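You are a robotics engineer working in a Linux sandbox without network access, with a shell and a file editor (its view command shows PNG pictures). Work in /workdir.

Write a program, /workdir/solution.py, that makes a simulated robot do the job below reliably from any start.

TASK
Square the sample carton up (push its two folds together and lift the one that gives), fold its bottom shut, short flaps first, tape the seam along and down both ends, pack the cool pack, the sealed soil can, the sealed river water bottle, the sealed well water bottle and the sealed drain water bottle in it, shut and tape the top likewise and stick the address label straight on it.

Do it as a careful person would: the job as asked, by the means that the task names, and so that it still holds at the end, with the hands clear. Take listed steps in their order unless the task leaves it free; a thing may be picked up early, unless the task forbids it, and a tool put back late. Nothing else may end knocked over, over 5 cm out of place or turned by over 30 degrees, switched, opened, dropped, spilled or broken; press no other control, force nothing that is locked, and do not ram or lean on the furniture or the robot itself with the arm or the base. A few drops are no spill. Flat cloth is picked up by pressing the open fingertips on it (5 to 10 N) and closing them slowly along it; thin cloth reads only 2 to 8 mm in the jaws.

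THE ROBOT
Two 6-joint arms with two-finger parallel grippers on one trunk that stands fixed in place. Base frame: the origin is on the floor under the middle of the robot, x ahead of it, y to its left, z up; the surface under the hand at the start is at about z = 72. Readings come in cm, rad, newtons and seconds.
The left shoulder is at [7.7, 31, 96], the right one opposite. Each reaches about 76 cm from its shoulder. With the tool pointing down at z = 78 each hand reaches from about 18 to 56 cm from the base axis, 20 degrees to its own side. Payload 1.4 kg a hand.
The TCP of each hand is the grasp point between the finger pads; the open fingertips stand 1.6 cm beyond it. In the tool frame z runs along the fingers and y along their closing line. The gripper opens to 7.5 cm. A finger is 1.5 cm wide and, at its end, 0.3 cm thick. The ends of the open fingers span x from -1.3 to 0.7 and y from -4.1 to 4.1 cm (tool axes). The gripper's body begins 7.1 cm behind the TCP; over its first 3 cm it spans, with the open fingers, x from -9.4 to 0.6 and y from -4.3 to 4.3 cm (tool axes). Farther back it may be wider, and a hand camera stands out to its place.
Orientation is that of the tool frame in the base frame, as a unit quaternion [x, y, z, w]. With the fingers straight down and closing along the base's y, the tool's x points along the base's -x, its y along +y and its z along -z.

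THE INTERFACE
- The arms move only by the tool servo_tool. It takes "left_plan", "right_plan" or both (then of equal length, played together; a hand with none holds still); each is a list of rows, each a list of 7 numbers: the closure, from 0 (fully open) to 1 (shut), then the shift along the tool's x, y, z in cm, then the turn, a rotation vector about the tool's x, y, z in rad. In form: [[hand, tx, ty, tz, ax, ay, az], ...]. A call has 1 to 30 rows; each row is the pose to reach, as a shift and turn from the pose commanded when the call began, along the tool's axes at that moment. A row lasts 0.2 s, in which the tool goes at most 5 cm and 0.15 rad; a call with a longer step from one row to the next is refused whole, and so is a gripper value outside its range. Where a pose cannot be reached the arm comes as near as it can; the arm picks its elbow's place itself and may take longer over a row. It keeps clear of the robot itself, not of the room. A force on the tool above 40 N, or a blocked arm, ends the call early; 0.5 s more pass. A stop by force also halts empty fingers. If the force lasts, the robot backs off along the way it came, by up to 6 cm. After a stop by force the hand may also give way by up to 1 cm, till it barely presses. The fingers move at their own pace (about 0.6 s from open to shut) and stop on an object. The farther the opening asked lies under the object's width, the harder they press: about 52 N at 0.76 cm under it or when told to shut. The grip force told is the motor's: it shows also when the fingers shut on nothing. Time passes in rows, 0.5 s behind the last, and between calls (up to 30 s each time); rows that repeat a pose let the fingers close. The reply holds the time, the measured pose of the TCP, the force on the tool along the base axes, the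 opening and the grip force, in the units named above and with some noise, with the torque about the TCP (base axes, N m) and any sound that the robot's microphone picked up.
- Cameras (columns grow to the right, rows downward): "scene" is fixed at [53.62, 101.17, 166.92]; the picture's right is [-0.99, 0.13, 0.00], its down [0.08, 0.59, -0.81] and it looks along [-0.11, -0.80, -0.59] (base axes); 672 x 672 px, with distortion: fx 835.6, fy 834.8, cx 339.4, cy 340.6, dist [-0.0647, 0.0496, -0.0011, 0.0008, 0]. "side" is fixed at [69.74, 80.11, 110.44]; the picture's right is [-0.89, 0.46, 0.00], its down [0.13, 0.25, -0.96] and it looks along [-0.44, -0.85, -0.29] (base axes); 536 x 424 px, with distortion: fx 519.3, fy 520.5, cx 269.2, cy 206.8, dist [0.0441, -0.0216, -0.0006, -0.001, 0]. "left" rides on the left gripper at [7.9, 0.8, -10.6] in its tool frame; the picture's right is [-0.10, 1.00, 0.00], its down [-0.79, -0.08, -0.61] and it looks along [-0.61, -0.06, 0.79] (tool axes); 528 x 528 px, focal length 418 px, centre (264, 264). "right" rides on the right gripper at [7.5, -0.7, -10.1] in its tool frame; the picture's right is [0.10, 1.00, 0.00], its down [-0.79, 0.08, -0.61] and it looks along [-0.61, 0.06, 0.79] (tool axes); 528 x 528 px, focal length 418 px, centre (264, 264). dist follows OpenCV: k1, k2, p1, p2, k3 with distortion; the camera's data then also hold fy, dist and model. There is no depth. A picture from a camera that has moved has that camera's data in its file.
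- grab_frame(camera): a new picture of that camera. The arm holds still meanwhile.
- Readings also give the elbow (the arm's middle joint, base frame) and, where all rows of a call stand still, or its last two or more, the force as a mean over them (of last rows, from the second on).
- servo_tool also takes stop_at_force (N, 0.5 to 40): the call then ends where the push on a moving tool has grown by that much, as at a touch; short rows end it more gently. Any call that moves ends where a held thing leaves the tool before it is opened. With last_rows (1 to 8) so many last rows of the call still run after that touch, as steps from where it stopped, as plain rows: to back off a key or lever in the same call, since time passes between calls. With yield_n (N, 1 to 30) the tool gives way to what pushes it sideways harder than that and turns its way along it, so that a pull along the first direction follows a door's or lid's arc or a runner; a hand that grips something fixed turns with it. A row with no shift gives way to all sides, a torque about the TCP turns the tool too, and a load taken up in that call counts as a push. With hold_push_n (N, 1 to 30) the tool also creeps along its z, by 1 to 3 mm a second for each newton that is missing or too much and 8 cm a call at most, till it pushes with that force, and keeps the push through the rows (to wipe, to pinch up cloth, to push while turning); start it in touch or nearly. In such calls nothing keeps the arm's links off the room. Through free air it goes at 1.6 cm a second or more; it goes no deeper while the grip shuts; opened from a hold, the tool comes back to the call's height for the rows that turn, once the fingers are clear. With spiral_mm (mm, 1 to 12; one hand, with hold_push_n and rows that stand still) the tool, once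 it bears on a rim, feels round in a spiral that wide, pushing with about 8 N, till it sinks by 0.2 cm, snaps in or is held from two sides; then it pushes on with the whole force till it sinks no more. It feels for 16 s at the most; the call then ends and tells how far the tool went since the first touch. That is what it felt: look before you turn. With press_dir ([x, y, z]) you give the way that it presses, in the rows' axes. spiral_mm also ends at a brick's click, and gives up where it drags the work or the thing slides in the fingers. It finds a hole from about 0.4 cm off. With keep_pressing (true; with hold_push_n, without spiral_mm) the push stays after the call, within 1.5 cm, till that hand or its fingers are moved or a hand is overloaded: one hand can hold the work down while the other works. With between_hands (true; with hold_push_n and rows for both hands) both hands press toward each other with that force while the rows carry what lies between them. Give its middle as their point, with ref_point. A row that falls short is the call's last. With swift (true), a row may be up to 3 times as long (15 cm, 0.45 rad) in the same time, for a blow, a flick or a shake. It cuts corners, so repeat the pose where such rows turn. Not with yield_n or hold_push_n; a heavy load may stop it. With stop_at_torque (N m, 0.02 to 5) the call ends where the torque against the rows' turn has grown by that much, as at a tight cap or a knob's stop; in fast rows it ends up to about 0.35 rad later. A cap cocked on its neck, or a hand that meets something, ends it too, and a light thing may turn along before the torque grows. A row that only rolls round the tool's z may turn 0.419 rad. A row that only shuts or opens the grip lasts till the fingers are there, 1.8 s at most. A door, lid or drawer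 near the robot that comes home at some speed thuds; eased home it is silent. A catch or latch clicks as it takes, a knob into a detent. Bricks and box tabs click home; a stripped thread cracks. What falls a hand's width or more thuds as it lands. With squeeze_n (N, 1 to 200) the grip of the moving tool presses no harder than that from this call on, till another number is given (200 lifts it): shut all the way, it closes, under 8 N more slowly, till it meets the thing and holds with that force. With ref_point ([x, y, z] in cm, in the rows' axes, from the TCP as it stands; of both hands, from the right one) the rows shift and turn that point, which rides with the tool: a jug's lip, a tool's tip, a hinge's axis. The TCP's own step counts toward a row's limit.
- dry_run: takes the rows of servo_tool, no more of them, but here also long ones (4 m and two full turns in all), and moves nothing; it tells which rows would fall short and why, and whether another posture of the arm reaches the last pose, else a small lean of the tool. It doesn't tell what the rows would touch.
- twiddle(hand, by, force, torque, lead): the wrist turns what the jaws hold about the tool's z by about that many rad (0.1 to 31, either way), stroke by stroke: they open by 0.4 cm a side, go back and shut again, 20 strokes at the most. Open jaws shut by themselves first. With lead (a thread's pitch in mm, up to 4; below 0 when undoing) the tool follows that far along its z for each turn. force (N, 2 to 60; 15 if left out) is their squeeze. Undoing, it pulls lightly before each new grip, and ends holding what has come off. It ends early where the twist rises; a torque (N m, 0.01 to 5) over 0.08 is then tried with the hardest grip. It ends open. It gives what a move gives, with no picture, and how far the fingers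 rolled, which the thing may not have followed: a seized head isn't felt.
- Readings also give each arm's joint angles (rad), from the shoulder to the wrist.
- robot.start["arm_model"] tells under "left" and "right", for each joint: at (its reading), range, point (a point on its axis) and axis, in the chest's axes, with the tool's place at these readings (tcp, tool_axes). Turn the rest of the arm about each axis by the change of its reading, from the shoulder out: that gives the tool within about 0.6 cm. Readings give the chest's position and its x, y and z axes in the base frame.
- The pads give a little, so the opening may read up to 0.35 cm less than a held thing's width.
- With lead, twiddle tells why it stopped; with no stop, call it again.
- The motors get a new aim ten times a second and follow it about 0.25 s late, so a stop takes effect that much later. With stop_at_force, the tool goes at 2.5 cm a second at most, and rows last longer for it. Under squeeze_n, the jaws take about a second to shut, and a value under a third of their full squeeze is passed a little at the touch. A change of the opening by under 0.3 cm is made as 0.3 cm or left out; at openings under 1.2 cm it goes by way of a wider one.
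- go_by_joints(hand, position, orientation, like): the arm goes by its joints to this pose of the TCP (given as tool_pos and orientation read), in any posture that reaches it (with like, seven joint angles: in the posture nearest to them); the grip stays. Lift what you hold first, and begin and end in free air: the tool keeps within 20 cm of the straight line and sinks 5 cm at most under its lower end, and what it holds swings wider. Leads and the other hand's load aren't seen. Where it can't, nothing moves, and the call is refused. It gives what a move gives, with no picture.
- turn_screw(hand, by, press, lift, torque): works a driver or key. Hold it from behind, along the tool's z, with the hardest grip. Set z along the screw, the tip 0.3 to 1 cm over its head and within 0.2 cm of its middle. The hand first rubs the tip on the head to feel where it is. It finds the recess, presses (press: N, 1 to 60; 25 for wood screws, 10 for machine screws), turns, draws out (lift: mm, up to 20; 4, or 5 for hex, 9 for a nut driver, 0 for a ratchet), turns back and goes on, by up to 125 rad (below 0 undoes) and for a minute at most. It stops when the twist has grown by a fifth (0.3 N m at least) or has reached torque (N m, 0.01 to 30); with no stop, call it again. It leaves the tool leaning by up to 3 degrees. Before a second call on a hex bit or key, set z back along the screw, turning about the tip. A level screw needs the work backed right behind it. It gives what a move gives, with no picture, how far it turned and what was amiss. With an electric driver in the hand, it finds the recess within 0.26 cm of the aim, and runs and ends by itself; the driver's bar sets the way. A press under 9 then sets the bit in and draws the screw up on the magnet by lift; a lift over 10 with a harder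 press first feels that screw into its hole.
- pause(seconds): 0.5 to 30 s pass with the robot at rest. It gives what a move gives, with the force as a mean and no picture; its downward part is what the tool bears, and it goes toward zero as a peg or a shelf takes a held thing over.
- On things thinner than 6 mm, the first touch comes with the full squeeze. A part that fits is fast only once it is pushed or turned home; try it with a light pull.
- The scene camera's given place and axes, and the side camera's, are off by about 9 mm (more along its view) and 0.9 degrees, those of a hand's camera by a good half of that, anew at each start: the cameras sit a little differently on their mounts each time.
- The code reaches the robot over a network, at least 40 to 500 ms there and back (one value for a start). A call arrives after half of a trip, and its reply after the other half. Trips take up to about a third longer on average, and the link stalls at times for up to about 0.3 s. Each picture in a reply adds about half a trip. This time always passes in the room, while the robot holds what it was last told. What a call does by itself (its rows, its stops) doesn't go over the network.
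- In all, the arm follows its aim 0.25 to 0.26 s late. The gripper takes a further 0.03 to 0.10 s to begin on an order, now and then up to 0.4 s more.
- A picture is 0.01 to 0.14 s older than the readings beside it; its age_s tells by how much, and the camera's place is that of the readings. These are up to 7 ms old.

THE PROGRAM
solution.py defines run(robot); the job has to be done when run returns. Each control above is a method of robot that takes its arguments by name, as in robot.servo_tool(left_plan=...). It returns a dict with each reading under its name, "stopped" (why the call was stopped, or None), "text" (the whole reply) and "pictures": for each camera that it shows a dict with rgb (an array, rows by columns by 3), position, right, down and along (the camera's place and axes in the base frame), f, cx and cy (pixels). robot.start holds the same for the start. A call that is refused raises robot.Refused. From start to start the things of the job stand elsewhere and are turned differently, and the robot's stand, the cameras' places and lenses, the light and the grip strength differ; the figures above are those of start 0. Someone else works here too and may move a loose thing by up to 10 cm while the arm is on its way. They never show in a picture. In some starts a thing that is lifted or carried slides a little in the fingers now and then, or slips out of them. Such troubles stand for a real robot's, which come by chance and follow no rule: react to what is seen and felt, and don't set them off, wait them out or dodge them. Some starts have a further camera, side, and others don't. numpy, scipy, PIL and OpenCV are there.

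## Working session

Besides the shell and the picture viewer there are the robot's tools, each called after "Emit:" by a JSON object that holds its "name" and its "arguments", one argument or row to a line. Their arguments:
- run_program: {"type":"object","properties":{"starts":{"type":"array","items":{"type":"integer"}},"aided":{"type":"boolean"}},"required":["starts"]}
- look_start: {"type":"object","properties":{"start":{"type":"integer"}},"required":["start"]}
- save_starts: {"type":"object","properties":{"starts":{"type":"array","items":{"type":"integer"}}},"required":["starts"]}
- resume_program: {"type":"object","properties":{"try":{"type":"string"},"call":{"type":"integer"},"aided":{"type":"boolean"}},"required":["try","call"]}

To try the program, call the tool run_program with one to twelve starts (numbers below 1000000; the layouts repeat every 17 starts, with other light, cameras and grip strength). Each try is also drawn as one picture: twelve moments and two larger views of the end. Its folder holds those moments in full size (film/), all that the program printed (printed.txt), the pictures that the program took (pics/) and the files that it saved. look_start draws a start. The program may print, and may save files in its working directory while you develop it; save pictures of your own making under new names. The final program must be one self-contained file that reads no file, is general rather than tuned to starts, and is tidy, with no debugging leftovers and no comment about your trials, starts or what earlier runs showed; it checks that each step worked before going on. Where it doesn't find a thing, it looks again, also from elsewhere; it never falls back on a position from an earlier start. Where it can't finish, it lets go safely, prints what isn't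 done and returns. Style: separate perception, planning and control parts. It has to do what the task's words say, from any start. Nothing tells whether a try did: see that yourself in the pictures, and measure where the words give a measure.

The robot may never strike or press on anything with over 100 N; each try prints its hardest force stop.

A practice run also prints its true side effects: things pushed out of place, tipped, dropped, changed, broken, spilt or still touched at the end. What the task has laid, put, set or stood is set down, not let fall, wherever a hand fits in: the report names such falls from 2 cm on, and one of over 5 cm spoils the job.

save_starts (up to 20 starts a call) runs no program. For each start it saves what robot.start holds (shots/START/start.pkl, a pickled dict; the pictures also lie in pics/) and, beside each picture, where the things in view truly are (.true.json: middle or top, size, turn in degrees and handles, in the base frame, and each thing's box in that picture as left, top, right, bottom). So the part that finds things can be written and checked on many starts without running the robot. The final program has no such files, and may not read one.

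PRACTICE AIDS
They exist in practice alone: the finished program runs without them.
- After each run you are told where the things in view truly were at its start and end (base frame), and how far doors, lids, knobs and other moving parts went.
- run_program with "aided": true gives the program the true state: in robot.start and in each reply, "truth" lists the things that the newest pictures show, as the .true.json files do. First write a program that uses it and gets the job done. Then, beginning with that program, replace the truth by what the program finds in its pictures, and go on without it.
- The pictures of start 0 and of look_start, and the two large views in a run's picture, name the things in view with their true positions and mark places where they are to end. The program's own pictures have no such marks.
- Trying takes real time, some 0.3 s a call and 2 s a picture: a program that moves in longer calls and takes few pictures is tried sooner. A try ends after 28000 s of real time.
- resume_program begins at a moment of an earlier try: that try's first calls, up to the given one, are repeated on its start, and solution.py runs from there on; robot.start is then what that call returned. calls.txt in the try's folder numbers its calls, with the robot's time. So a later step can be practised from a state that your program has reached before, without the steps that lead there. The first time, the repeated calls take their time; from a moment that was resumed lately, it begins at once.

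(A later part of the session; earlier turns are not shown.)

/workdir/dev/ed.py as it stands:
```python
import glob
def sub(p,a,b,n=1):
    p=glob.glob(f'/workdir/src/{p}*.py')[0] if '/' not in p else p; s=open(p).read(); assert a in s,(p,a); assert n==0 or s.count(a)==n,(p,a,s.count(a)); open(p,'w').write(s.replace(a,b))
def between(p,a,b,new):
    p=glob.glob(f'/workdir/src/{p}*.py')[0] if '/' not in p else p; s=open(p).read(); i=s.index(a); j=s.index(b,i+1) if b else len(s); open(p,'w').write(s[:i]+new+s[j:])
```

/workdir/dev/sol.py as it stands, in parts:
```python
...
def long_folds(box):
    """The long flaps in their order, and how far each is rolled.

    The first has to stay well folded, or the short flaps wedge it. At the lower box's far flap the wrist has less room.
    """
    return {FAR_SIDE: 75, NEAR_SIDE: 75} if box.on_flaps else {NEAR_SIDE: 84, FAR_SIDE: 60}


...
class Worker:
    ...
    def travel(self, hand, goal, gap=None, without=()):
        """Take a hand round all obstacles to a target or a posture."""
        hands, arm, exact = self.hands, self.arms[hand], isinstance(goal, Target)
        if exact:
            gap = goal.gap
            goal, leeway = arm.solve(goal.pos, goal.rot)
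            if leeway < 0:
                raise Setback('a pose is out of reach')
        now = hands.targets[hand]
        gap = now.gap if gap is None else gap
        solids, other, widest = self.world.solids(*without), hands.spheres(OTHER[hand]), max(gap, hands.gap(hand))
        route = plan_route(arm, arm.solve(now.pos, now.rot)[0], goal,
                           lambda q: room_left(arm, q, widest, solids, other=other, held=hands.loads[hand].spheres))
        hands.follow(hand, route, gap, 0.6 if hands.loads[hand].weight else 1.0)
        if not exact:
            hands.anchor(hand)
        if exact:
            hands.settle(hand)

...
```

Emit:
{"name": "resume_program", "arguments": {
  "try": "126_start30",
  "call": 626,
  "aided": true
}}

```text
start 30: the program ran to its end; ended at 1877 s after 120 calls; force stops 0; side effects: none; picture: runs/131_start30/film.png
truly, at the start (base frame, cm): sample carton middle [31.7, -10.8, 72.2], turned -141.0 degrees; cool pack middle [55.3, 1.4, 73.2], turned 131.0 degrees; sample carton inside top [28.9, -7.3, 80.3], turned -141.0 degrees; sealed soil can middle [67.9, 5.7, 73.6], turned -47.0 degrees; sealed river water bottle middle [56.0, 13.1, 75.8], turned 147.0 degrees; sealed well water bottle middle [43.2, 4.4, 75.8], turned 36.0 degrees; sealed drain water bottle middle [62.4, 9.9, 75.8], turned -55.0 degrees; address label middle [62.9, -14.1, 79.5], turned -115.0 degrees; sample carton front bottom flap middle [26.0, -3.7, 72.2], turned to 0.0 degrees (shut 90.0, open 0.0); sample carton left bottom flap middle [29.0, -1.8, 72.8], turned to 0.0 degrees (shut 90.0, open 0.0); sample carton left wall middle [34.5, -8.6, 72.8], turned to 2.0 degrees (shut 90.0, open 0.0); sample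 carton back bottom flap middle [13.5, -13.7, 73.1], turned to 0.0 degrees (shut 90.0, open 0.0); sample carton back wall middle [19.2, -20.8, 73.1], turned to 178.0 degrees (shut 90.0, open 0.0); sample carton left top flap middle [39.9, -15.4, 72.8], turned to 0.0 degrees (shut 90.0, open 0.0); sample carton front top flap middle [37.4, -17.9, 72.2], turned to 0.0 degrees (shut 90.0, open 0.0); sample carton back top flap middle [25.0, -27.9, 73.1], turned to 0.0 degrees (shut 90.0, open 0.0)
truly, at the end (base frame, cm): sample carton middle [48.7, -13.5, 77.2], turned -64.0 degrees; address label middle [62.9, -14.1, 79.5], turned -115.0 degrees; carton leaflet middle [36.5, -59.3, 85.3], turned -137.0 degrees; sample carton right top flap middle [44.6, -23.9, 81.9], turned to 89.7 degrees (shut 90.0, open 0.0); sample carton right wall middle [46.4, -27.6, 77.2], turned to 89.7 degrees (shut 90.0, open 0.0)
truly, parts that move: sample carton front bottom flap turns from 90 (shut) to 0 (open) degrees: 0 at the start, 0 to 90 on the way, 90 at the end; sample carton left bottom flap turns from 90 (shut) to 0 (open) degrees: 0 at the start, 0 to 89.7 on the way, 89.7 at the end; sample carton left wall turns from 90 (shut) to 0 (open) degrees: 2 at the start, 2 to 89.8 on the way, 89.7 at the end; sample carton back bottom flap turns from 90 (shut) to 0 (open) degrees: 0 at the start, 0 to 0 on the way, 0 at the end; sample carton back wall turns from 90 (shut) to 0 (open) degrees: 178 at the start, 90.2 to 178 on the way, 90.3 at the end; sample carton left top flap turns from 90 (shut) to 0 (open) degrees: 0 at the start, 0 to 106.6 on the way, 89.7 at the end; sample carton front top flap turns from 90 (shut) to 0 (open) degrees: 0 at the start, -17.9 to 90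 on the way, 90 at the end; sample carton back top flap turns from 90 (shut) to 0 (open) degrees: 0 at the start, -1.4 to 90.3 on the way, 89.9 at the end
```

```bash
cd /workdir; grep -v "roll:\|look_at" runs/131_start30/log.txt | cut -c1-150 | sed -n '4,58p'; dev/summ 131
```

```text
#629 trap_shorts:2898 R 42,-10,93 e0.0,-0.1,-0.1 a0 g0.0 
   T [48.9, -13.2, 77.2] yaw -64 tilt 90 | Fb=90
#630 trap_shorts:2899 R 42,-10,84 e0.5,-0.8,-0.5 a2 g0.0 F0,0,-4 
   T [48.9, -13.0, 77.2] yaw -64 tilt 90 | Lt=82 Rt=70
#631 trap_shorts:2900 R 42,-10,82 e0.4,-0.9,-1.0 a2 g0.0 F0,0,-8 
   T [48.8, -13.0, 77.2] yaw -64 tilt 90 | Lt=100 Rt=94
#632 trap_shorts:2902 R 42,-10,82 e0.4,-0.9,-1.0 a2 g0.0 F0,0,-5 
#633 pinch_long:2872 L 28,-7,88 e-0.1,0.1,-0.3 a1 g4.5 
#634 pinch_long:2873 L 31,-12,88 e0.0,0.0,-0.1 a0 g4.5 
#635 pinch_long:2874 L 31,-12,88 e0.2,0.1,-0.1 a1 g0.3 
#636 trap_shorts:2905 L 34,-10,86 e-0.6,-0.3,0.2 a3 g0.3 F0,0,-4 
   T [48.2, -13.9, 77.3] yaw -66 tilt 90 | Bt=45 Lt=107 Rt=105
#637 trap_shorts:2906 R 42,-10,95 e0.3,-0.4,-0.4 a1 g0.0 
   T [48.3, -13.6, 77.2] yaw -66 tilt 90 | Bt=48 Lt=86 Rt=88
#638 finish_long:2886 L 36,-10,83 e0.8,0.2,2.8 a6 g0.3 F0,0,-4 
   T [49.2, -13.0, 77.3] yaw -64 tilt 82 | Bt=71 Ft=-18 Lt=88
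#639 finish_long:2888 L 34,-10,86 e-0.1,-0.1,-0.0 a0 g0.3 
   T [48.7, -13.4, 77.2] yaw -65 tilt 90 | Bt=44 Ft=-5 Lt=85
#640 finish_long:2889 L 34,-10,86 e-0.1,-0.1,-0.1 a0 g2.6 
   T [48.6, -13.4, 77.2] yaw -65 tilt 90 | Bt=36
#641 finish_long:2890 L 31,-5,86 e-0.1,0.2,-0.3 a1 g2.6 
   T [48.6, -13.4, 77.2] yaw -65 tilt 90 | Bt=35
#642 park:2311 R 37,-51,111 e-0.2,-0.2,-0.0 a1 g0.0 
#643 pinch_long:2872 L 42,1,88 e0.3,0.1,-0.0 a0 g4.5 
#644 pinch_long:2873 L 45,-5,88 e-0.1,0.1,0.0 a0 g4.5 
#645 pinch_long:2874 L 45,-5,88 e0.0,0.1,-0.0 a1 g0.3 
   T [48.6, -13.4, 77.2] yaw -65 tilt 90 | Ft=2 Lt=84
#646 finish_long:2886 L 41,-7,85 e-0.0,-0.0,0.0 a1 g0.3 F0,0,-4 
   T [48.7, -13.4, 77.2] yaw -64 tilt 90 | Bt=32 Ft=61 Lt=88
#647 finish_long:2888 L 42,-6,87 e0.1,0.1,0.1 a1 g0.3 
   T [48.7, -13.5, 77.2] yaw -65 tilt 90 | Ft=33 Lt=86 Rt=86
#648 finish_long:2889 L 42,-6,87 e0.1,0.1,-0.1 a0 g2.6 
   T [48.7, -13.5, 77.2] yaw -65 tilt 90 | Ft=29
#649 finish_long:2890 L 40,-0,87 e-0.1,0.1,-0.2 a0 g2.6 
   box  [ 41.7 -16.4 -63.5  91.1  88.1  30.8  89.2  34.7] err [0.3 0.7 1.5 0.3 2.6 1.9 4.2 2.6] (np.float64(0.9428571428571428), 2)
   box  [ 41.6 -16.3 -63.7  91.8  88.8  35.3  89.6  34.6] err [0.2 0.8 1.3 1.  3.3 6.4 4.6 2.5] (np.float64(0.6923076923076923), 2)
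   off leafl[1.6 0.8 1.9] addre[0.1 1.4 1.2] tape [ 2.  -0.2  2.7]
== checkpoint 656 11 fold the long top flaps  cpu=1 t=1641
   find tape gun [  6.6 -52.1 356.9] err [2.  0.2 1.9] [0.59, 0.48]
#661 approach:2320 L 44,-10,95 e-0.0,-0.1,0.0 a0 g5.6 
#662 approach:2320 R 37,-22,93 e0.0,0.1,-0.0 a0 g0.0 
#666 shut_longs:2934 L 44,-10,90 e-0.1,-0.1,0.0 a0 g5.6 | R 37,-22,88 e0.1,0.1,-0.0 a1 g0.0 
#667 shut_longs:2935 L 38,-11,83 e0.8,-0.9,0.4 a2 g5.6 F-0,-0,-7 | R 41,-20,83 e-0.2,0.1,-0.0 a1 g0.0 F0,0,-7 
   T [48.7, -13.5, 77.2] yaw -64 tilt 90 | Bt=90 Ft=90 Lt=90 Rt=90
#668 bear_down:747 L 38,-11,83 e0.6,-1.0,0.4 a3 g5.6 F0,0,-12 
#669 shut_longs:2940 R 40,-26,88 e0.1,0.0,-0.1 a0 g0.0 
   box  [ 41.6 -16.4 -63.7  91.8  90.2  91.4  90.1  92.7] err [0.3 0.6 0.3 2.  0.2 1.6 0.1 2.4] (np.float64(1.0495626822157433), 2)
#673 grasp_gun:2955 R 19,-51,88 e0.0,0.1,-0.0 a0 g4.4 
#674 grasp_gun:2955 R 2,-54,79 e0.0,0.1,-0.1 a0 g4.4 
#677 descend:768 R 2,-54,74 e-0.0,0.1,-0.0 a0 g4.4 
#678 descend:770 R 2,-54,73 e-0.0,0.2,0.0 a1 g4.4 
#679 grasp_gun:2959 R 2,-54,73 e-0.0,0.1,0.0 a1 g2.2 
#680 take_gun:3005 R 2,-54,86 e-0.1,-0.2,-0.1 a1 g2.2 | roller 28.6,-38.0,5.3 
#681 tape_seam:3104 R 46,-39,100 e0.1,0.1,-0.1 a0 g2.2 | roller 16.7,-8.4,-0.8 
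#682 tape_seam:3104 R 51,-31,97 e-0.1,-0.0,-0.2 a1 g2.2 | roller 16.8,-0.3,-4.9 
--- 131_start30: 11@656 12@746 end@746 
```

```bash
cd /workdir/dev; python3 - <<'EOF'
from ed import *
sub('f_',"{NEAR_SIDE: 84, FAR_SIDE: 60}","{NEAR_SIDE: 75, FAR_SIDE: 60}")
sub('./todo.py',"STOP=12","STOP=None")
EOF
./build; cd ..; sed -n '/checkpoint 118/,$p' runs/126_start35/log.txt | grep -v "look_at\|park" | cut -c1-175 | head -48; grep "^F " runs/126_start35/log.txt
```

```text
== checkpoint 118 2 make room  cpu=18 t=291
#120 approach:2292 L 30,-8,78 e-0.3,-0.3,0.0 a0 g0.0 
   T [25.0, -15.9, 72.2] yaw -125 tilt 0 | Bw=178 Lw=2
#121 approach:2292 R 27,-31,78 e-0.0,0.1,0.1 a0 g0.0 
#125 slide_flat:2621 L 30,-8,74 e-0.3,-0.2,0.2 a0 g0.0 | R 27,-31,74 e-0.2,0.1,-0.1 a0 g0.0 
#126 slide_flat:2622 L 30,-8,73 e-0.2,-0.1,0.1 a1 g0.0 F0,0,-4 | R 27,-31,73 e0.2,0.2,0.5 a1 g0.0 F0,0,-4 STOP stopped in row 12 (right hand): the force on the tool passed its
Setback while trying to square the carton up: stopped in row 12 (right hand): the force on the tool passed its limit at 43 N (the readings are from after the stop); the comman
#128 let_go:3292 L 30,-8,73 e-0.2,-0.0,-0.2 a0 g0.0 | R 27,-31,74 e-0.1,-0.1,-0.1 a0 g0.0 
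#129 withdraw:2299 R 27,-31,74 e0.6,-0.1,0.2 a2 g1.6 
#130 withdraw:2307 R 26,-30,78 e-0.5,0.1,-0.2 a1 g1.6 
#131 withdraw:2307 R 26,-30,84 e-0.4,0.1,-0.4 a1 g1.6 
#132 withdraw:2299 L 30,-8,73 e-0.0,-0.2,-0.1 a1 g1.6 
   T [24.7, -16.1, 72.2] yaw -124 tilt 0 |
#133 withdraw:2307 L 30,-7,77 e-0.2,0.2,-0.6 a1 g1.6 
   box  [  24.4  -15.8 -121.9    2.5   -0.    -0.    -0.4   -0.2] err [-0.3  0.3  1.1  0.5 -0.  -0.  -0.4 -0.2] (np.float64(0.8817204301075269), 2)
   find carton [  24.5  -15.8 -122.3] err [-0.2  0.3  0.7] [0.71, 0.94]
#143 approach:2292 L 29,-8,78 e-0.0,-0.1,0.0 a0 g0.0 
#144 approach:2292 R 27,-32,78 e-0.6,0.0,-0.4 a1 g0.0 
#145 approach:2292 R 27,-32,78 e0.1,-0.1,0.1 a0 g0.0 
#149 slide_flat:2621 L 29,-8,74 e-0.2,0.2,-0.1 a0 g0.0 | R 27,-32,74 e-0.3,-0.2,-0.2 a1 g0.0 
#150 slide_flat:2622 L 29,-8,73 e-0.1,0.2,-0.0 a1 g0.0 F0,0,-4 | R 27,-32,73 e-0.4,-0.3,0.2 a1 g0.0 F0,0,-4 
#151 slide_flat:2623 L 28,-1,73 e-0.3,0.5,-0.1 a1 g0.0 F-0,-2,-4 | R 49,-10,73 e1.2,0.3,0.4 a3 g0.0 F2,2,-4 
   T [35.0, -7.9, 72.2] yaw -52 tilt 0 |
#152 slide_flat:2623 L 28,-2,73 e-0.2,0.3,-0.0 a1 g0.0 F-0,-2,-4 | R 50,-9,73 e1.2,0.4,0.4 a3 g0.0 F2,2,-4 
   T [35.6, -8.3, 72.2] yaw -47 tilt 0 |
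#153 slide_flat:2625 L 28,-2,80 e-0.0,0.2,-0.2 a1 g0.0 | R 50,-9,80 e-0.2,0.2,-0.6 a1 g0.0 
   find carton [ 35.6  -8.1 -45.6] err [-0.   0.2  1.4] [0.91, 0.84]
#158 approach:2292 L 29,-2,78 e0.2,0.1,-0.1 a0 g0.0 
#159 approach:2292 R 41,-29,78 e-0.7,-0.1,-0.7 a2 g0.0 
#160 approach:2292 R 41,-29,78 e-0.3,0.0,-0.4 a1 g0.0 
#164 slide_flat:2621 L 29,-2,74 e0.1,0.1,-0.1 a0 g0.0 | R 41,-29,74 e-0.4,0.0,-0.3 a1 g0.0 
#165 slide_flat:2622 L 29,-2,73 e0.1,0.2,0.0 a0 g0.0 F0,0,-4 | R 41,-29,73 e-0.3,0.0,0.4 a1 g0.0 F0,0,-4 
#166 slide_flat:2623 L 28,-2,73 e0.4,0.1,0.0 a1 g0.0 F-2,-0,-4 | R 40,-29,73 e0.8,0.2,0.5 a1 g0.0 F-2,-0,-4 
   T [34.8, -8.4, 72.2] yaw -45 tilt 0 |
#167 slide_flat:2625 L 28,-2,80 e0.1,0.2,-0.4 a1 g0.0 | R 40,-29,80 e-0.1,0.2,-0.4 a1 g0.0 
   find carton [ 34.7  -7.6 -43.8] err [-0.1  0.8  1.2] [0.89, 0.95]
Setback while trying to square the carton up: a pose is out of reach
#172 let_go:3292 L 28,-2,80 e0.1,0.2,-0.3 a1 g0.0 | R 38,-14,103 e-0.1,0.2,-0.8 a1 g7.5 
#173 withdraw:2299 R 38,-14,103 e-0.1,0.2,-0.8 a1 g7.5 
#174 withdraw:2299 L 28,-2,80 e0.1,0.1,-0.3 a1 g1.6 
   box  [ 35.   -8.  -43.9   3.   -1.    0.7  -0.6   1.1] err [ 0.2  0.4  1.1  1.  -1.   0.7 -0.6  1.1] (np.float64(0.7468354430379747), 2)
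   find carton [ 34.6  -7.7 -44. ] err [-0.2  0.7  1. ] [0.95, 0.89]
Setback while trying to square the carton up: a pose is out of reach
#185 let_go:3292 L 37,51,111 e-0.1,0.0,0.1 a0 g1.6 | R 25,-18,99 e-0.2,0.0,-0.5 a2 g7.5 
#186 withdraw:2299 R 25,-18,99 e-0.2,0.0,-0.5 a2 g7.5 
#187 withdraw:2299 L 37,51,111 e-0.1,0.0,0.2 a0 g3.2 
   box  [ 34.9  -8.  -43.8   3.   -1.1   0.8  -0.2   0.7] err [ 0.1  0.4  1.2  1.  -1.1  0.8 -0.2  0.7] (np.float64(0.7222222222222222), 2)
   find carton [ 34.6  -7.8 -43.9] err [-0.2  0.6  1.1] [0.95, 0.88]
F [ 40. -14. -45.] W [ 42. -16. -60.] gun [ -2.9 -51.  355.7] [  2.  -48.  327.3]
```

```bash
cd /workdir; sed -n '/checkpoint 75/,/checkpoint 122/p' runs/126_start24/log.txt | grep -B7 -A3 "Setback" | cut -c1-175; grep "^F " runs/126_start24/log.txt; grep -h Setback runs/126_start24/log.txt
```

```text
   T [46.5, 12.2, 73.2] yaw -113 tilt 3 |
#109 pop_open:2640 R 38,-10,82 e0.7,2.3,1.7 a6 g0.0 F4,9,-3 
   T [47.3, 13.8, 73.0] yaw -113 tilt 1 | Bw=138 Lw=42 Rw=42
#110 square_up:2684 R 45,7,87 e-0.0,0.2,-0.1 a1 g0.0 F1,3,-3 
   T [46.6, 12.3, 72.8] yaw -113 tilt 3 | Bw=66 Lw=114 Rw=114
#111 square_up:2686 R 37,-13,85 e0.1,-0.1,0.1 a0 g0.0 
   T [46.7, 12.3, 72.2] yaw -113 tilt 0 | Lw=48 Rw=48
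Setback while trying to square the carton up: a way is out of reach
#113 let_go:3292 L 51,23,72 e0.5,0.2,0.5 a2 g0.0 | R 37,-13,85 e0.1,-0.1,0.1 a0 g0.0 
#114 withdraw:2299 R 37,-13,85 e0.0,-0.1,0.0 a0 g1.6 
#115 withdraw:2299 L 51,23,72 e0.4,-0.3,0.9 a1 g1.6 
F [  43.    4. -111.] W [ 40. -10. -60.] gun [ 45.2 -36.3  41.6] [ 44.8 -26.9  11.3]
Setback while trying to square the carton up: a way is out of reach
Setback while trying to stand it up: the flap is not in the fingers
Setback while trying to stand it up: the flap is not in the fingers
Setback while trying to stand it up: the flap is not in the fingers
Setback while trying to stand it up: a way is out of reach
```

```bash
cd /workdir/dev; python3 - <<'EOF'
from ed import *
sub('j_',"            if leeway < 0:\n","            if leeway < -0.06:\n")
EOF
./build
```

```text
(no output)
```

Emit:
{"name": "run_program", "arguments": {
  "starts": [52,56,51,41,42,36,37,38,40,43,48,49],
  "aided": true
}}

```text
start 52: the program ran to its end; ended at 496 s after 240 calls; force stops 2, the hardest at 45 N; side effects: none; picture: runs/132_start52/film.png
truly, at the start (base frame, cm): sample carton middle [25.0, -15.9, 72.2], turned -125.0 degrees; cool pack middle [39.7, 9.2, 73.2], turned 52.0 degrees; sample carton inside top [21.4, -13.4, 80.3], turned -125.0 degrees; sealed soil can middle [53.3, 19.9, 73.6], turned -119.0 degrees; sealed river water bottle middle [32.0, 12.6, 75.8], turned 25.0 degrees; sealed well water bottle middle [35.2, -3.2, 75.8], turned 62.0 degrees; sealed drain water bottle middle [46.5, -6.7, 75.8], turned 28.0 degrees; address label middle [50.0, 6.5, 79.5], turned -146.0 degrees; sample carton left top flap middle [34.2, -18.0, 72.8], turned to 0.0 degrees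 (shut 90.0, open 0.0); sample carton front top flap middle [32.6, -21.1, 72.2], turned to 0.0 degrees (shut 90.0, open 0.0); sample carton left wall middle [27.0, -13.0, 72.8], turned to 2.0 degrees (shut 90.0, open 0.0); sample carton back top flap middle [23.5, -34.3, 73.1], turned to 0.0 degrees (shut 90.0, open 0.0); sample carton back wall middle [15.9, -29.1, 73.1], turned to 178.0 degrees (shut 90.0, open 0.0); sample carton left bottom flap middle [19.8, -8.1, 72.8], turned to 0.0 degrees (shut 90.0, open 0.0); sample carton front bottom flap middle [17.5, -10.7, 72.2], turned to 0.0 degrees (shut 90.0, open 0.0); sample carton back bottom flap middle [8.4, -23.9, 73.1], turned to 0.0 degrees (shut 90.0, open 0.0)
truly, at the end (base frame, cm): sample carton middle [34.7, -8.8, 72.2], turned -45.0 degrees; cool pack middle [64.5, 10.5, 73.2], turned -62.0 degrees; sample carton inside top [31.6, -12.0, 80.4], turned -45.0 degrees; sealed soil can middle [53.3, 19.9, 73.6], turned -119.0 degrees; sealed river water bottle middle [38.5, 15.4, 75.8], turned -115.0 degrees; sealed well water bottle middle [44.6, 17.5, 75.8], turned 62.0 degrees; sealed drain water bottle middle [44.9, 23.5, 75.8], turned -111.0 degrees; address label middle [50.0, 6.5, 79.5], turned -146.0 degrees; carton leaflet middle [28.6, -58.8, 85.3], turned -135.0 degrees
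truly, parts that move: sample carton left top flap turns from 90 (shut) to 0 (open) degrees: 0 at the start, 0 to 0 on the way, 0 at the end; sample carton front top flap turns from 90 (shut) to 0 (open) degrees: 0 at the start, 0 to 0.2 on the way, 0.2 at the end; sample carton left wall turns from 90 (shut) to 0 (open) degrees: 2 at the start, 2 to 2 on the way, 2 at the end; sample carton back top flap turns from 90 (shut) to 0 (open) degrees: 0 at the start, 0 to 0.6 on the way, 0.4 at the end; sample carton back wall turns from 90 (shut) to 0 (open) degrees: 178 at the start, 178 to 178 on the way, 178 at the end; sample carton left bottom flap turns from 90 (shut) to 0 (open) degrees: 0 at the start, 0 to 0 on the way, 0 at the end; sample carton front bottom flap turns from 90 (shut) to 0 (open) degrees: 0 at the start, 0 to 0 on the way, 0 at the end; sample carton back bottom flap turns from 90 (shut) to 0 (open) degrees: 0 at the start, 0 to 0.5 on the way, 0.5 at the end

start 56: the program ran to its end; ended at 568 s after 216 calls; force stops 0; side effects: none; picture: runs/132_start56/film.png
truly, at the start (base frame, cm): sample carton middle [28.4, -18.5, 72.2], turned -131.0 degrees; cool pack middle [40.5, 4.5, 73.2], turned 42.0 degrees; sample carton inside top [25.0, -15.6, 80.3], turned -131.0 degrees; sealed soil can middle [43.3, 16.9, 73.6], turned -41.0 degrees; sealed river water bottle middle [43.6, -6.6, 75.8], turned -33.0 degrees; sealed well water bottle middle [51.0, 10.0, 75.8], turned 111.0 degrees; sealed drain water bottle middle [49.2, 23.2, 75.8], turned 48.0 degrees; address label middle [61.1, -0.7, 79.5], turned -171.0 degrees; sample carton left wall middle [30.7, -15.9, 72.8], turned to 2.0 degrees (shut 90.0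, open 0.0); sample carton left bottom flap middle [24.1, -10.1, 72.8], turned to 0.0 degrees (shut 90.0, open 0.0); sample carton left top flap middle [37.3, -21.6, 72.8], turned to 0.0 degrees (shut 90.0, open 0.0); sample carton front bottom flap middle [21.5, -12.5, 72.2], turned to 0.0 degrees (shut 90.0, open 0.0); sample carton front top flap middle [35.2, -24.5, 72.2], turned to 0.0 degrees (shut 90.0, open 0.0); sample carton back wall middle [17.9, -30.6, 73.1], turned to 178.0 degrees (shut 90.0, open 0.0); sample carton back bottom flap middle [11.0, -24.6, 73.1], turned to 0.0 degrees (shut 90.0, open 0.0); sample carton back top flap middle [24.7, -36.6, 73.1], turned to 0.0 degrees (shut 90.0, open 0.0)
truly, at the end (base frame, cm): sample carton middle [34.5, -13.3, 72.2], turned -81.0 degrees; cool pack middle [66.7, 9.6, 73.2], turned -20.0 degrees; sample carton inside top [30.1, -14.0, 80.3], turned -81.0 degrees; sealed soil can middle [55.4, 19.8, 73.6], turned -121.0 degrees; sealed river water bottle middle [59.5, -32.1, 75.8], turned -13.0 degrees; sealed well water bottle middle [69.2, -24.2, 75.8], turned 71.0 degrees; sealed drain water bottle middle [49.2, 23.2, 75.8], turned 48.0 degrees; address label middle [61.1, -0.7, 79.5], turned -171.0 degrees; carton leaflet middle [28.9, -60.5, 85.3], turned -134.0 degrees; sample carton back wall middle [36.3, -24.6, 83.8], turned to 135.6 degrees (shut 90.0, open 0.0); sample carton back bottom flap middle [27.3, -26.0, 83.4], turned to 4.9 degrees (shut 90.0, open 0.0); sample carton right bottom flap middle [28.6, -31.9, 77.7], turned to -1.6 degrees (shut 90.0, open 0.0); sample carton right wall middle [37.2, -30.4, 77.8], turned to 44.4 degrees (shut 90.0, open 0.0); sample carton back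 top flap middle [45.3, -23.1, 83.8], turned to -0.8 degrees (shut 90.0, open 0.0); sample carton right top flap middle [45.9, -29.1, 77.8], turned to -0.7 degrees (shut 90.0, open 0.0)
truly, parts that move: sample carton left wall turns from 90 (shut) to 0 (open) degrees: 2 at the start, 2 to 122.4 on the way, 44.4 at the end; sample carton left bottom flap turns from 90 (shut) to 0 (open) degrees: 0 at the start, 0 to 0.1 on the way, 0.1 at the end; sample carton left top flap turns from 90 (shut) to 0 (open) degrees: 0 at the start, -0.6 to 0 on the way, -0.6 at the end; sample carton front bottom flap turns from 90 (shut) to 0 (open) degrees: 0 at the start, 0 to 1.2 on the way, 1.2 at the end; sample carton front top flap turns from 90 (shut) to 0 (open) degrees: 0 at the start, 0 to 0.1 on the way, 0.1 at the end; sample carton back wall turns from 90 (shut) to 0 (open) degrees: 178 at the start, 57.6 to 178 on the way, 135.6 at the end; sample carton back bottom flap turns from 90 (shut) to 0 (open) degrees: 0 at the start, 0 to 17.5 on the way, 4.9 at the end; sample carton back top flap turns from 90 (shut) to 0 (open) degrees: 0 at the start, -4.9 to 0.6 on the way, -0.8 at the end

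start 51: the program ran to its end; ended at 1879 s after 806 calls; force stops 0; side effects: none; picture: runs/132_start51/film.png
truly, at the start (base frame, cm): sample carton middle [33.1, -17.5, 72.2], turned -135.0 degrees; cool pack middle [42.3, 8.6, 73.2], turned 6.0 degrees; sample carton inside top [29.9, -14.4, 80.3], turned -135.0 degrees; sealed soil can middle [56.1, 17.0, 73.6], turned 168.0 degrees; sealed river water bottle middle [47.8, 19.6, 75.8], turned -160.0 degrees; sealed well water bottle middle [51.8, 4.6, 75.8], turned -162.0 degrees; sealed drain water bottle middle [63.6, 8.0, 75.8], turned 31.0 degrees; address label middle [61.7, -6.6, 79.5], turned -135.0 degrees; sample carton left wall middle [35.6, -15.1, 72.8], turned to 2.0 degrees (shut 90.0, open 0.0); sample carton left top flap middle [41.8, -21.2, 72.8], turned to 0.0 degrees (shut 90.0, open 0.0); sample carton front top flap middle [39.5, -24.0, 72.2], turned to 0.0 degrees (shut 90.0, open 0.0); sample carton left bottom flap middle [29.4, -8.9, 72.8], turned to 0.0 degrees (shut 90.0, open 0.0); sample carton front bottom flap middle [26.6, -11.1, 72.2], turned to 0.0 degrees (shut 90.0, open 0.0); sample carton back wall middle [21.8, -28.8, 73.1], turned to 178.0 degrees (shut 90.0, open 0.0); sample carton back top flap middle [28.2, -35.3, 73.1], turned to 0.0 degrees (shut 90.0, open 0.0); sample carton back bottom flap middle [15.3, -22.4, 73.1], turned to 0.0 degrees (shut 90.0, open 0.0)
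truly, at the end (base frame, cm): sample carton middle [50.8, -13.6, 77.2], turned -61.0 degrees; cool pack middle [44.6, -17.3, 73.9], turned -58.0 degrees; sample carton inside top [43.7, -17.6, 72.8], turned -61.0 degrees; sealed soil can middle [43.8, -17.5, 76.7], turned -173.0 degrees; sealed river water bottle middle [39.0, -9.6, 76.5], turned 1.0 degrees; sealed well water bottle middle [48.2, -25.7, 76.5], turned 14.0 degrees; sealed drain water bottle middle [38.8, -20.3, 76.1], turned -21.0 degrees; address label middle [46.1, -15.3, 82.6], turned -150.0 degrees; carton leaflet middle [31.6, -64.1, 85.3], turned -135.0 degrees; sample carton right top flap middle [47.4, -24.3, 81.9], turned to 89.8 degrees (shut 90.0, open 0.0); sample carton back top flap middle [40.1, -19.6, 82.3], turned to 89.7 degrees (shut 90.0, open 0.0); sample carton right wall middle [49.4, -27.8, 77.2], turned to 89.8 degrees (shut 90.0, open 0.0)
truly, parts that move: sample carton left wall turns from 90 (shut) to 0 (open) degrees: 2 at the start, 2 to 118.8 on the way, 89.8 at the end; sample carton left top flap turns from 90 (shut) to 0 (open) degrees: 0 at the start, -1.3 to 109.7 on the way, 89.8 at the end; sample carton front top flap turns from 90 (shut) to 0 (open) degrees: 0 at the start, -1.5 to 90.1 on the way, 90.1 at the end; sample carton left bottom flap turns from 90 (shut) to 0 (open) degrees: 0 at the start, 0 to 134.9 on the way, 89.7 at the end; sample carton front bottom flap turns from 90 (shut) to 0 (open) degrees: 0 at the start, -3.5 to 90.3 on the way, 90 at the end; sample carton back wall turns from 90 (shut) to 0 (open) degrees: 178 at the start, 61.3 to 178 on the way, 90.2 at the end; sample carton back top flap turns from 90 (shut) to 0 (open)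 degrees: 0 at the start, -6.9 to 90.3 on the way, 89.7 at the end; sample carton back bottom flap turns from 90 (shut) to 0 (open) degrees: 0 at the start, -2.1 to 90.3 on the way, 90 at the end

start 41: the program ran to its end; ended at 647 s after 302 calls; force stops 0; side effects: pk gun was pushed out of place; pk gun is still touched; picture: runs/132_start41/film.png
truly, at the start (base frame, cm): sample carton middle [36.3, 14.1, 72.2], turned -70.0 degrees; cool pack middle [31.0, 35.9, 73.2], turned -28.0 degrees; sample carton inside top [32.1, 12.6, 80.3], turned -70.0 degrees; sealed soil can middle [43.6, 46.7, 73.6], turned -84.0 degrees; sealed river water bottle middle [56.0, 19.3, 75.8], turned 133.0 degrees; sealed well water bottle middle [48.2, 33.5, 75.8], turned 167.0 degrees; sealed drain water bottle middle [55.4, 54.7, 75.8], turned 44.0 degrees; address label middle [58.8, 42.0, 79.5], turned -82.0 degrees; sample carton back bottom flap middle [33.1, -4.0, 73.1], turned to 0.0 degrees (shut 90.0, open 0.0); sample carton front bottom flap middle [27.7, 11.0, 72.2], turned to 0.0 degrees (shut 90.0, open 0.0); sample carton left bottom flap middle [26.9, 14.5, 72.8], turned to 0.0 degrees (shut 90.0, open 0.0); sample carton right bottom flap middle [34.6, -7.2, 72.5], turned to -0.0 degrees (shut 90.0, open 0.0); sample carton back wall middle [41.7, -1.0, 73.1], turned to 178.0 degrees (shut 90.0, open 0.0); sample carton left wall middle [35.2, 17.4, 72.8], turned to 2.0 degrees (shut 90.0, open 0.0); sample carton right wall middle [42.9, -4.3, 72.5], turned to 2.0 degrees (shut 90.0, open 0.0); sample carton back top flap middle [50.3, 2.1, 73.1], turned to 0.0 degrees (shut 90.0, open 0.0)
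truly, at the end (base frame, cm): sample carton middle [31.2, -14.7, 85.1], turned -58.0 degrees; cool pack middle [31.0, 35.9, 73.2], turned -28.0 degrees; sample carton inside top [38.2, -10.4, 89.6], turned -58.0 degrees; sealed soil can middle [43.6, 46.7, 73.6], turned -84.0 degrees; sealed river water bottle middle [61.1, 19.1, 73.9], turned 87.0 degrees; sealed well water bottle middle [48.2, 33.5, 75.8], turned 167.0 degrees; sealed drain water bottle middle [55.4, 54.7, 75.8], turned 44.0 degrees; address label middle [58.8, 42.0, 79.5], turned -82.0 degrees; red tape gun middle [30.8, -36.6, 74.9], turned -35.0 degrees; collection vial middle [32.8, -63.5, 77.3], turned -90.0 degrees; collection vial middle [32.8, -67.5, 77.3], turned -90.0 degrees; sample carton right top flap middle [44.5, -20.6, 76.4], turned to 0.6 degrees (shut 90.0, open 0.0); collection vial middle [32.8, -71.5, 77.3], turned -90.0 degrees; vial carrier middle [46.8, -71.5, 75.3], turned -87.0 degrees; sample carton right wall middle [44.5, -20.6, 85.1], turned to 87.0 degrees (shut 90.0, open 0.0); vial holder middle [32.8, -73.5, 73.6], turned -90.0 degrees
truly, parts that move: sample carton back bottom flap turns from 90 (shut) to 0 (open) degrees: 0 at the start, -5.3 to 3.8 on the way, -1.4 at the end; sample carton front bottom flap turns from 90 (shut) to 0 (open) degrees: 0 at the start, -3.1 to 0.3 on the way, -1.4 at the end; sample carton left bottom flap turns from 90 (shut) to 0 (open) degrees: 0 at the start, 0 to 134.3 on the way, 70.4 at the end; sample carton right bottom flap turns from 90 (shut) to 0 (open) degrees: -0 at the start, -0.4 to 115.1 on the way, 70.5 at the end; sample carton back wall turns from 90 (shut) to 0 (open) degrees: 178 at the start, 61.8 to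 178 on the way, 93 at the end; sample carton left wall turns from 90 (shut) to 0 (open) degrees: 2 at the start, 2 to 118.2 on the way, 87 at the end; sample carton right wall turns from 90 (shut) to 0 (open) degrees: 2 at the start, 2 to 118.2 on the way, 87 at the end; sample carton back top flap turns from 90 (shut) to 0 (open) degrees: 0 at the start, -1.2 to 1.3 on the way, 1.3 at the end

start 42: the program ran to its end; ended at 486 s after 212 calls; force stops 0; side effects: none; picture: runs/132_start42/film.png
truly, at the start (base frame, cm): sample carton middle [33.1, -17.5, 72.2], turned -135.0 degrees; cool pack middle [44.6, -4.0, 73.2], turned -26.0 degrees; sample carton inside top [29.9, -14.4, 80.3], turned -135.0 degrees; sealed soil can middle [56.5, 21.6, 73.6], turned -83.0 degrees; sealed river water bottle middle [69.4, 1.2, 75.8], turned -135.0 degrees; sealed well water bottle middle [52.5, -15.4, 75.8], turned 141.0 degrees; sealed drain water bottle middle [66.1, 10.2, 75.8], turned -12.0 degrees; address label middle [61.7, -6.6, 79.5], turned -135.0 degrees; sample carton left wall middle [35.6, -15.1, 72.8], turned to 2.0 degrees (shut 90.0, open 0.0); sample carton left top flap middle [41.8, -21.2, 72.8], turned to 0.0 degrees (shut 90.0, open 0.0); sample carton front top flap middle [39.5, -24.0, 72.2], turned to 0.0 degrees (shut 90.0, open 0.0); sample carton left bottom flap middle [29.4, -8.9, 72.8], turned to 0.0 degrees (shut 90.0, open 0.0); sample carton front bottom flap middle [26.6, -11.1, 72.2], turned to 0.0 degrees (shut 90.0, open 0.0); sample carton back wall middle [21.8, -28.8, 73.1], turned to 178.0 degrees (shut 90.0, open 0.0); sample carton back top flap middle [28.2, -35.3, 73.1], turned to 0.0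 degrees (shut 90.0, open 0.0); sample carton back bottom flap middle [15.3, -22.4, 73.1], turned to 0.0 degrees (shut 90.0, open 0.0)
truly, at the end (base frame, cm): sample carton middle [42.2, -18.1, 72.2], turned -54.0 degrees; cool pack middle [55.8, 8.9, 73.2], turned -85.0 degrees; sample carton inside top [38.6, -20.8, 80.3], turned -54.0 degrees; sealed soil can middle [56.5, 21.6, 73.6], turned -83.0 degrees; sealed river water bottle middle [69.4, 1.2, 75.8], turned -135.0 degrees; sealed well water bottle middle [60.5, -33.2, 75.8], turned 121.0 degrees; sealed drain water bottle middle [66.1, 10.2, 75.8], turned -12.0 degrees; address label middle [61.7, -6.6, 79.5], turned -135.0 degrees; carton leaflet middle [31.6, -64.1, 85.3], turned -135.0 degrees; sample carton back bottom flap middle [42.3, -33.7, 82.4], turned to -0.6 degrees (shut 90.0, open 0.0); sample carton right bottom flap middle [45.7, -37.8, 77.1], turned to -0.4 degrees (shut 90.0, open 0.0); sample carton back wall middle [49.6, -28.3, 82.4], turned to 142.1 degrees (shut 90.0, open 0.0)
truly, parts that move: sample carton left wall turns from 90 (shut) to 0 (open) degrees: 2 at the start, 2 to 116.4 on the way, 37.9 at the end; sample carton left top flap turns from 90 (shut) to 0 (open) degrees: 0 at the start, -1.3 to 0.3 on the way, -0.9 at the end; sample carton front top flap turns from 90 (shut) to 0 (open) degrees: 0 at the start, 0 to 0 on the way, 0 at the end; sample carton left bottom flap turns from 90 (shut) to 0 (open) degrees: 0 at the start, 0 to 0.1 on the way, 0.1 at the end; sample carton front bottom flap turns from 90 (shut) to 0 (open) degrees: 0 at the start, 0 to 1.1 on the way, 1.1 at the end; sample carton back wall turns from 90 (shut) to 0 (open) degrees: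 178 at the start, 63.6 to 178 on the way, 142.1 at the end; sample carton back top flap turns from 90 (shut) to 0 (open) degrees: 0 at the start, -3.8 to 0.5 on the way, -0.9 at the end; sample carton back bottom flap turns from 90 (shut) to 0 (open) degrees: 0 at the start, -0.6 to 6 on the way, -0.6 at the end

start 36: the program ran to its end; ended at 2203 s after 973 calls; force stops 0; side effects: none; picture: runs/132_start36/film.png
truly, at the start (base frame, cm): sample carton middle [33.2, -16.5, 72.2], turned -104.0 degrees; cool pack middle [47.6, 2.4, 73.2], turned 16.0 degrees; sample carton inside top [28.9, -15.4, 80.3], turned -104.0 degrees; sealed soil can middle [67.9, 14.2, 73.6], turned -102.0 degrees; sealed river water bottle middle [54.5, -6.1, 75.8], turned -73.0 degrees; sealed well water bottle middle [54.8, 12.8, 75.8], turned 154.0 degrees; sealed drain water bottle middle [60.1, -13.7, 75.8], turned -106.0 degrees; address label middle [67.8, -4.5, 79.5], turned -141.0 degrees; sample carton left wall middle [34.1, -13.1, 72.8], turned to 2.0 degrees (shut 90.0, open 0.0); sample carton back wall middle [29.3, -32.0, 73.1], turned to 178.0 degrees (shut 90.0, open 0.0); sample carton front top flap middle [42.1, -18.7, 72.2], turned to 0.0 degrees (shut 90.0, open 0.0); sample carton left top flap middle [42.6, -15.2, 72.8], turned to 0.0 degrees (shut 90.0, open 0.0); sample carton front bottom flap middle [24.4, -14.2, 72.2], turned to 0.0 degrees (shut 90.0, open 0.0); sample carton left bottom flap middle [25.6, -10.9, 72.8], turned to 0.0 degrees (shut 90.0, open 0.0); sample carton back top flap middle [38.1, -34.2, 73.1], turned to 0.0 degrees (shut 90.0, open 0.0); sample carton back bottom flap middle [20.4, -29.7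, 73.1], turned to 0.0 degrees (shut 90.0, open 0.0)
truly, at the end (base frame, cm): sample carton middle [49.4, -7.3, 77.2], turned -59.0 degrees; cool pack middle [43.3, -11.5, 73.9], turned -56.0 degrees; sample carton inside top [42.4, -11.5, 72.8], turned -59.0 degrees; sealed soil can middle [42.7, -11.4, 76.7], turned -119.0 degrees; sealed river water bottle middle [37.5, -4.2, 76.5], turned 34.0 degrees; sealed well water bottle middle [47.2, -19.3, 76.5], turned 77.0 degrees; sealed drain water bottle middle [38.4, -13.3, 76.1], turned 95.0 degrees; address label middle [45.3, -9.0, 82.6], turned -149.0 degrees; red tape gun middle [8.6, -55.8, 74.9], turned -14.0 degrees; carton leaflet middle [38.2, -64.9, 85.3], turned -132.0 degrees; sample carton back wall middle [35.4, -15.7, 77.2], turned to 90.2 degrees (shut 90.0, open 0.0); collection vial middle [-21.7, -68.1, 77.3], turned -135.0 degrees
truly, parts that move: sample carton left wall turns from 90 (shut) to 0 (open) degrees: 2 at the start, 2 to 113.2 on the way, 89.8 at the end; sample carton back wall turns from 90 (shut) to 0 (open) degrees: 178 at the start, 66.8 to 178 on the way, 90.2 at the end; sample carton front top flap turns from 90 (shut) to 0 (open) degrees: 0 at the start, -19.2 to 90.1 on the way, 90.1 at the end; sample carton left top flap turns from 90 (shut) to 0 (open) degrees: 0 at the start, -1.3 to 108.3 on the way, 89.8 at the end; sample carton front bottom flap turns from 90 (shut) to 0 (open) degrees: 0 at the start, -5.5 to 90.3 on the way, 90 at the end; sample carton left bottom flap turns from 90 (shut) to 0 (open) degrees: 0 at the start, -0.6 to 143 on the way, 89.7 at the end; sample carton back top flap turns from 90 (shut) to 0 (open) degrees: 0 at the start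, -1.7 to 90.3 on the way, 89.6 at the end; sample carton back bottom flap turns from 90 (shut) to 0 (open) degrees: 0 at the start, -1.3 to 90.3 on the way, 90 at the end

start 37: the program ran to its end; ended at 1736 s after 739 calls; force stops 0; side effects: none; picture: runs/132_start37/film.png
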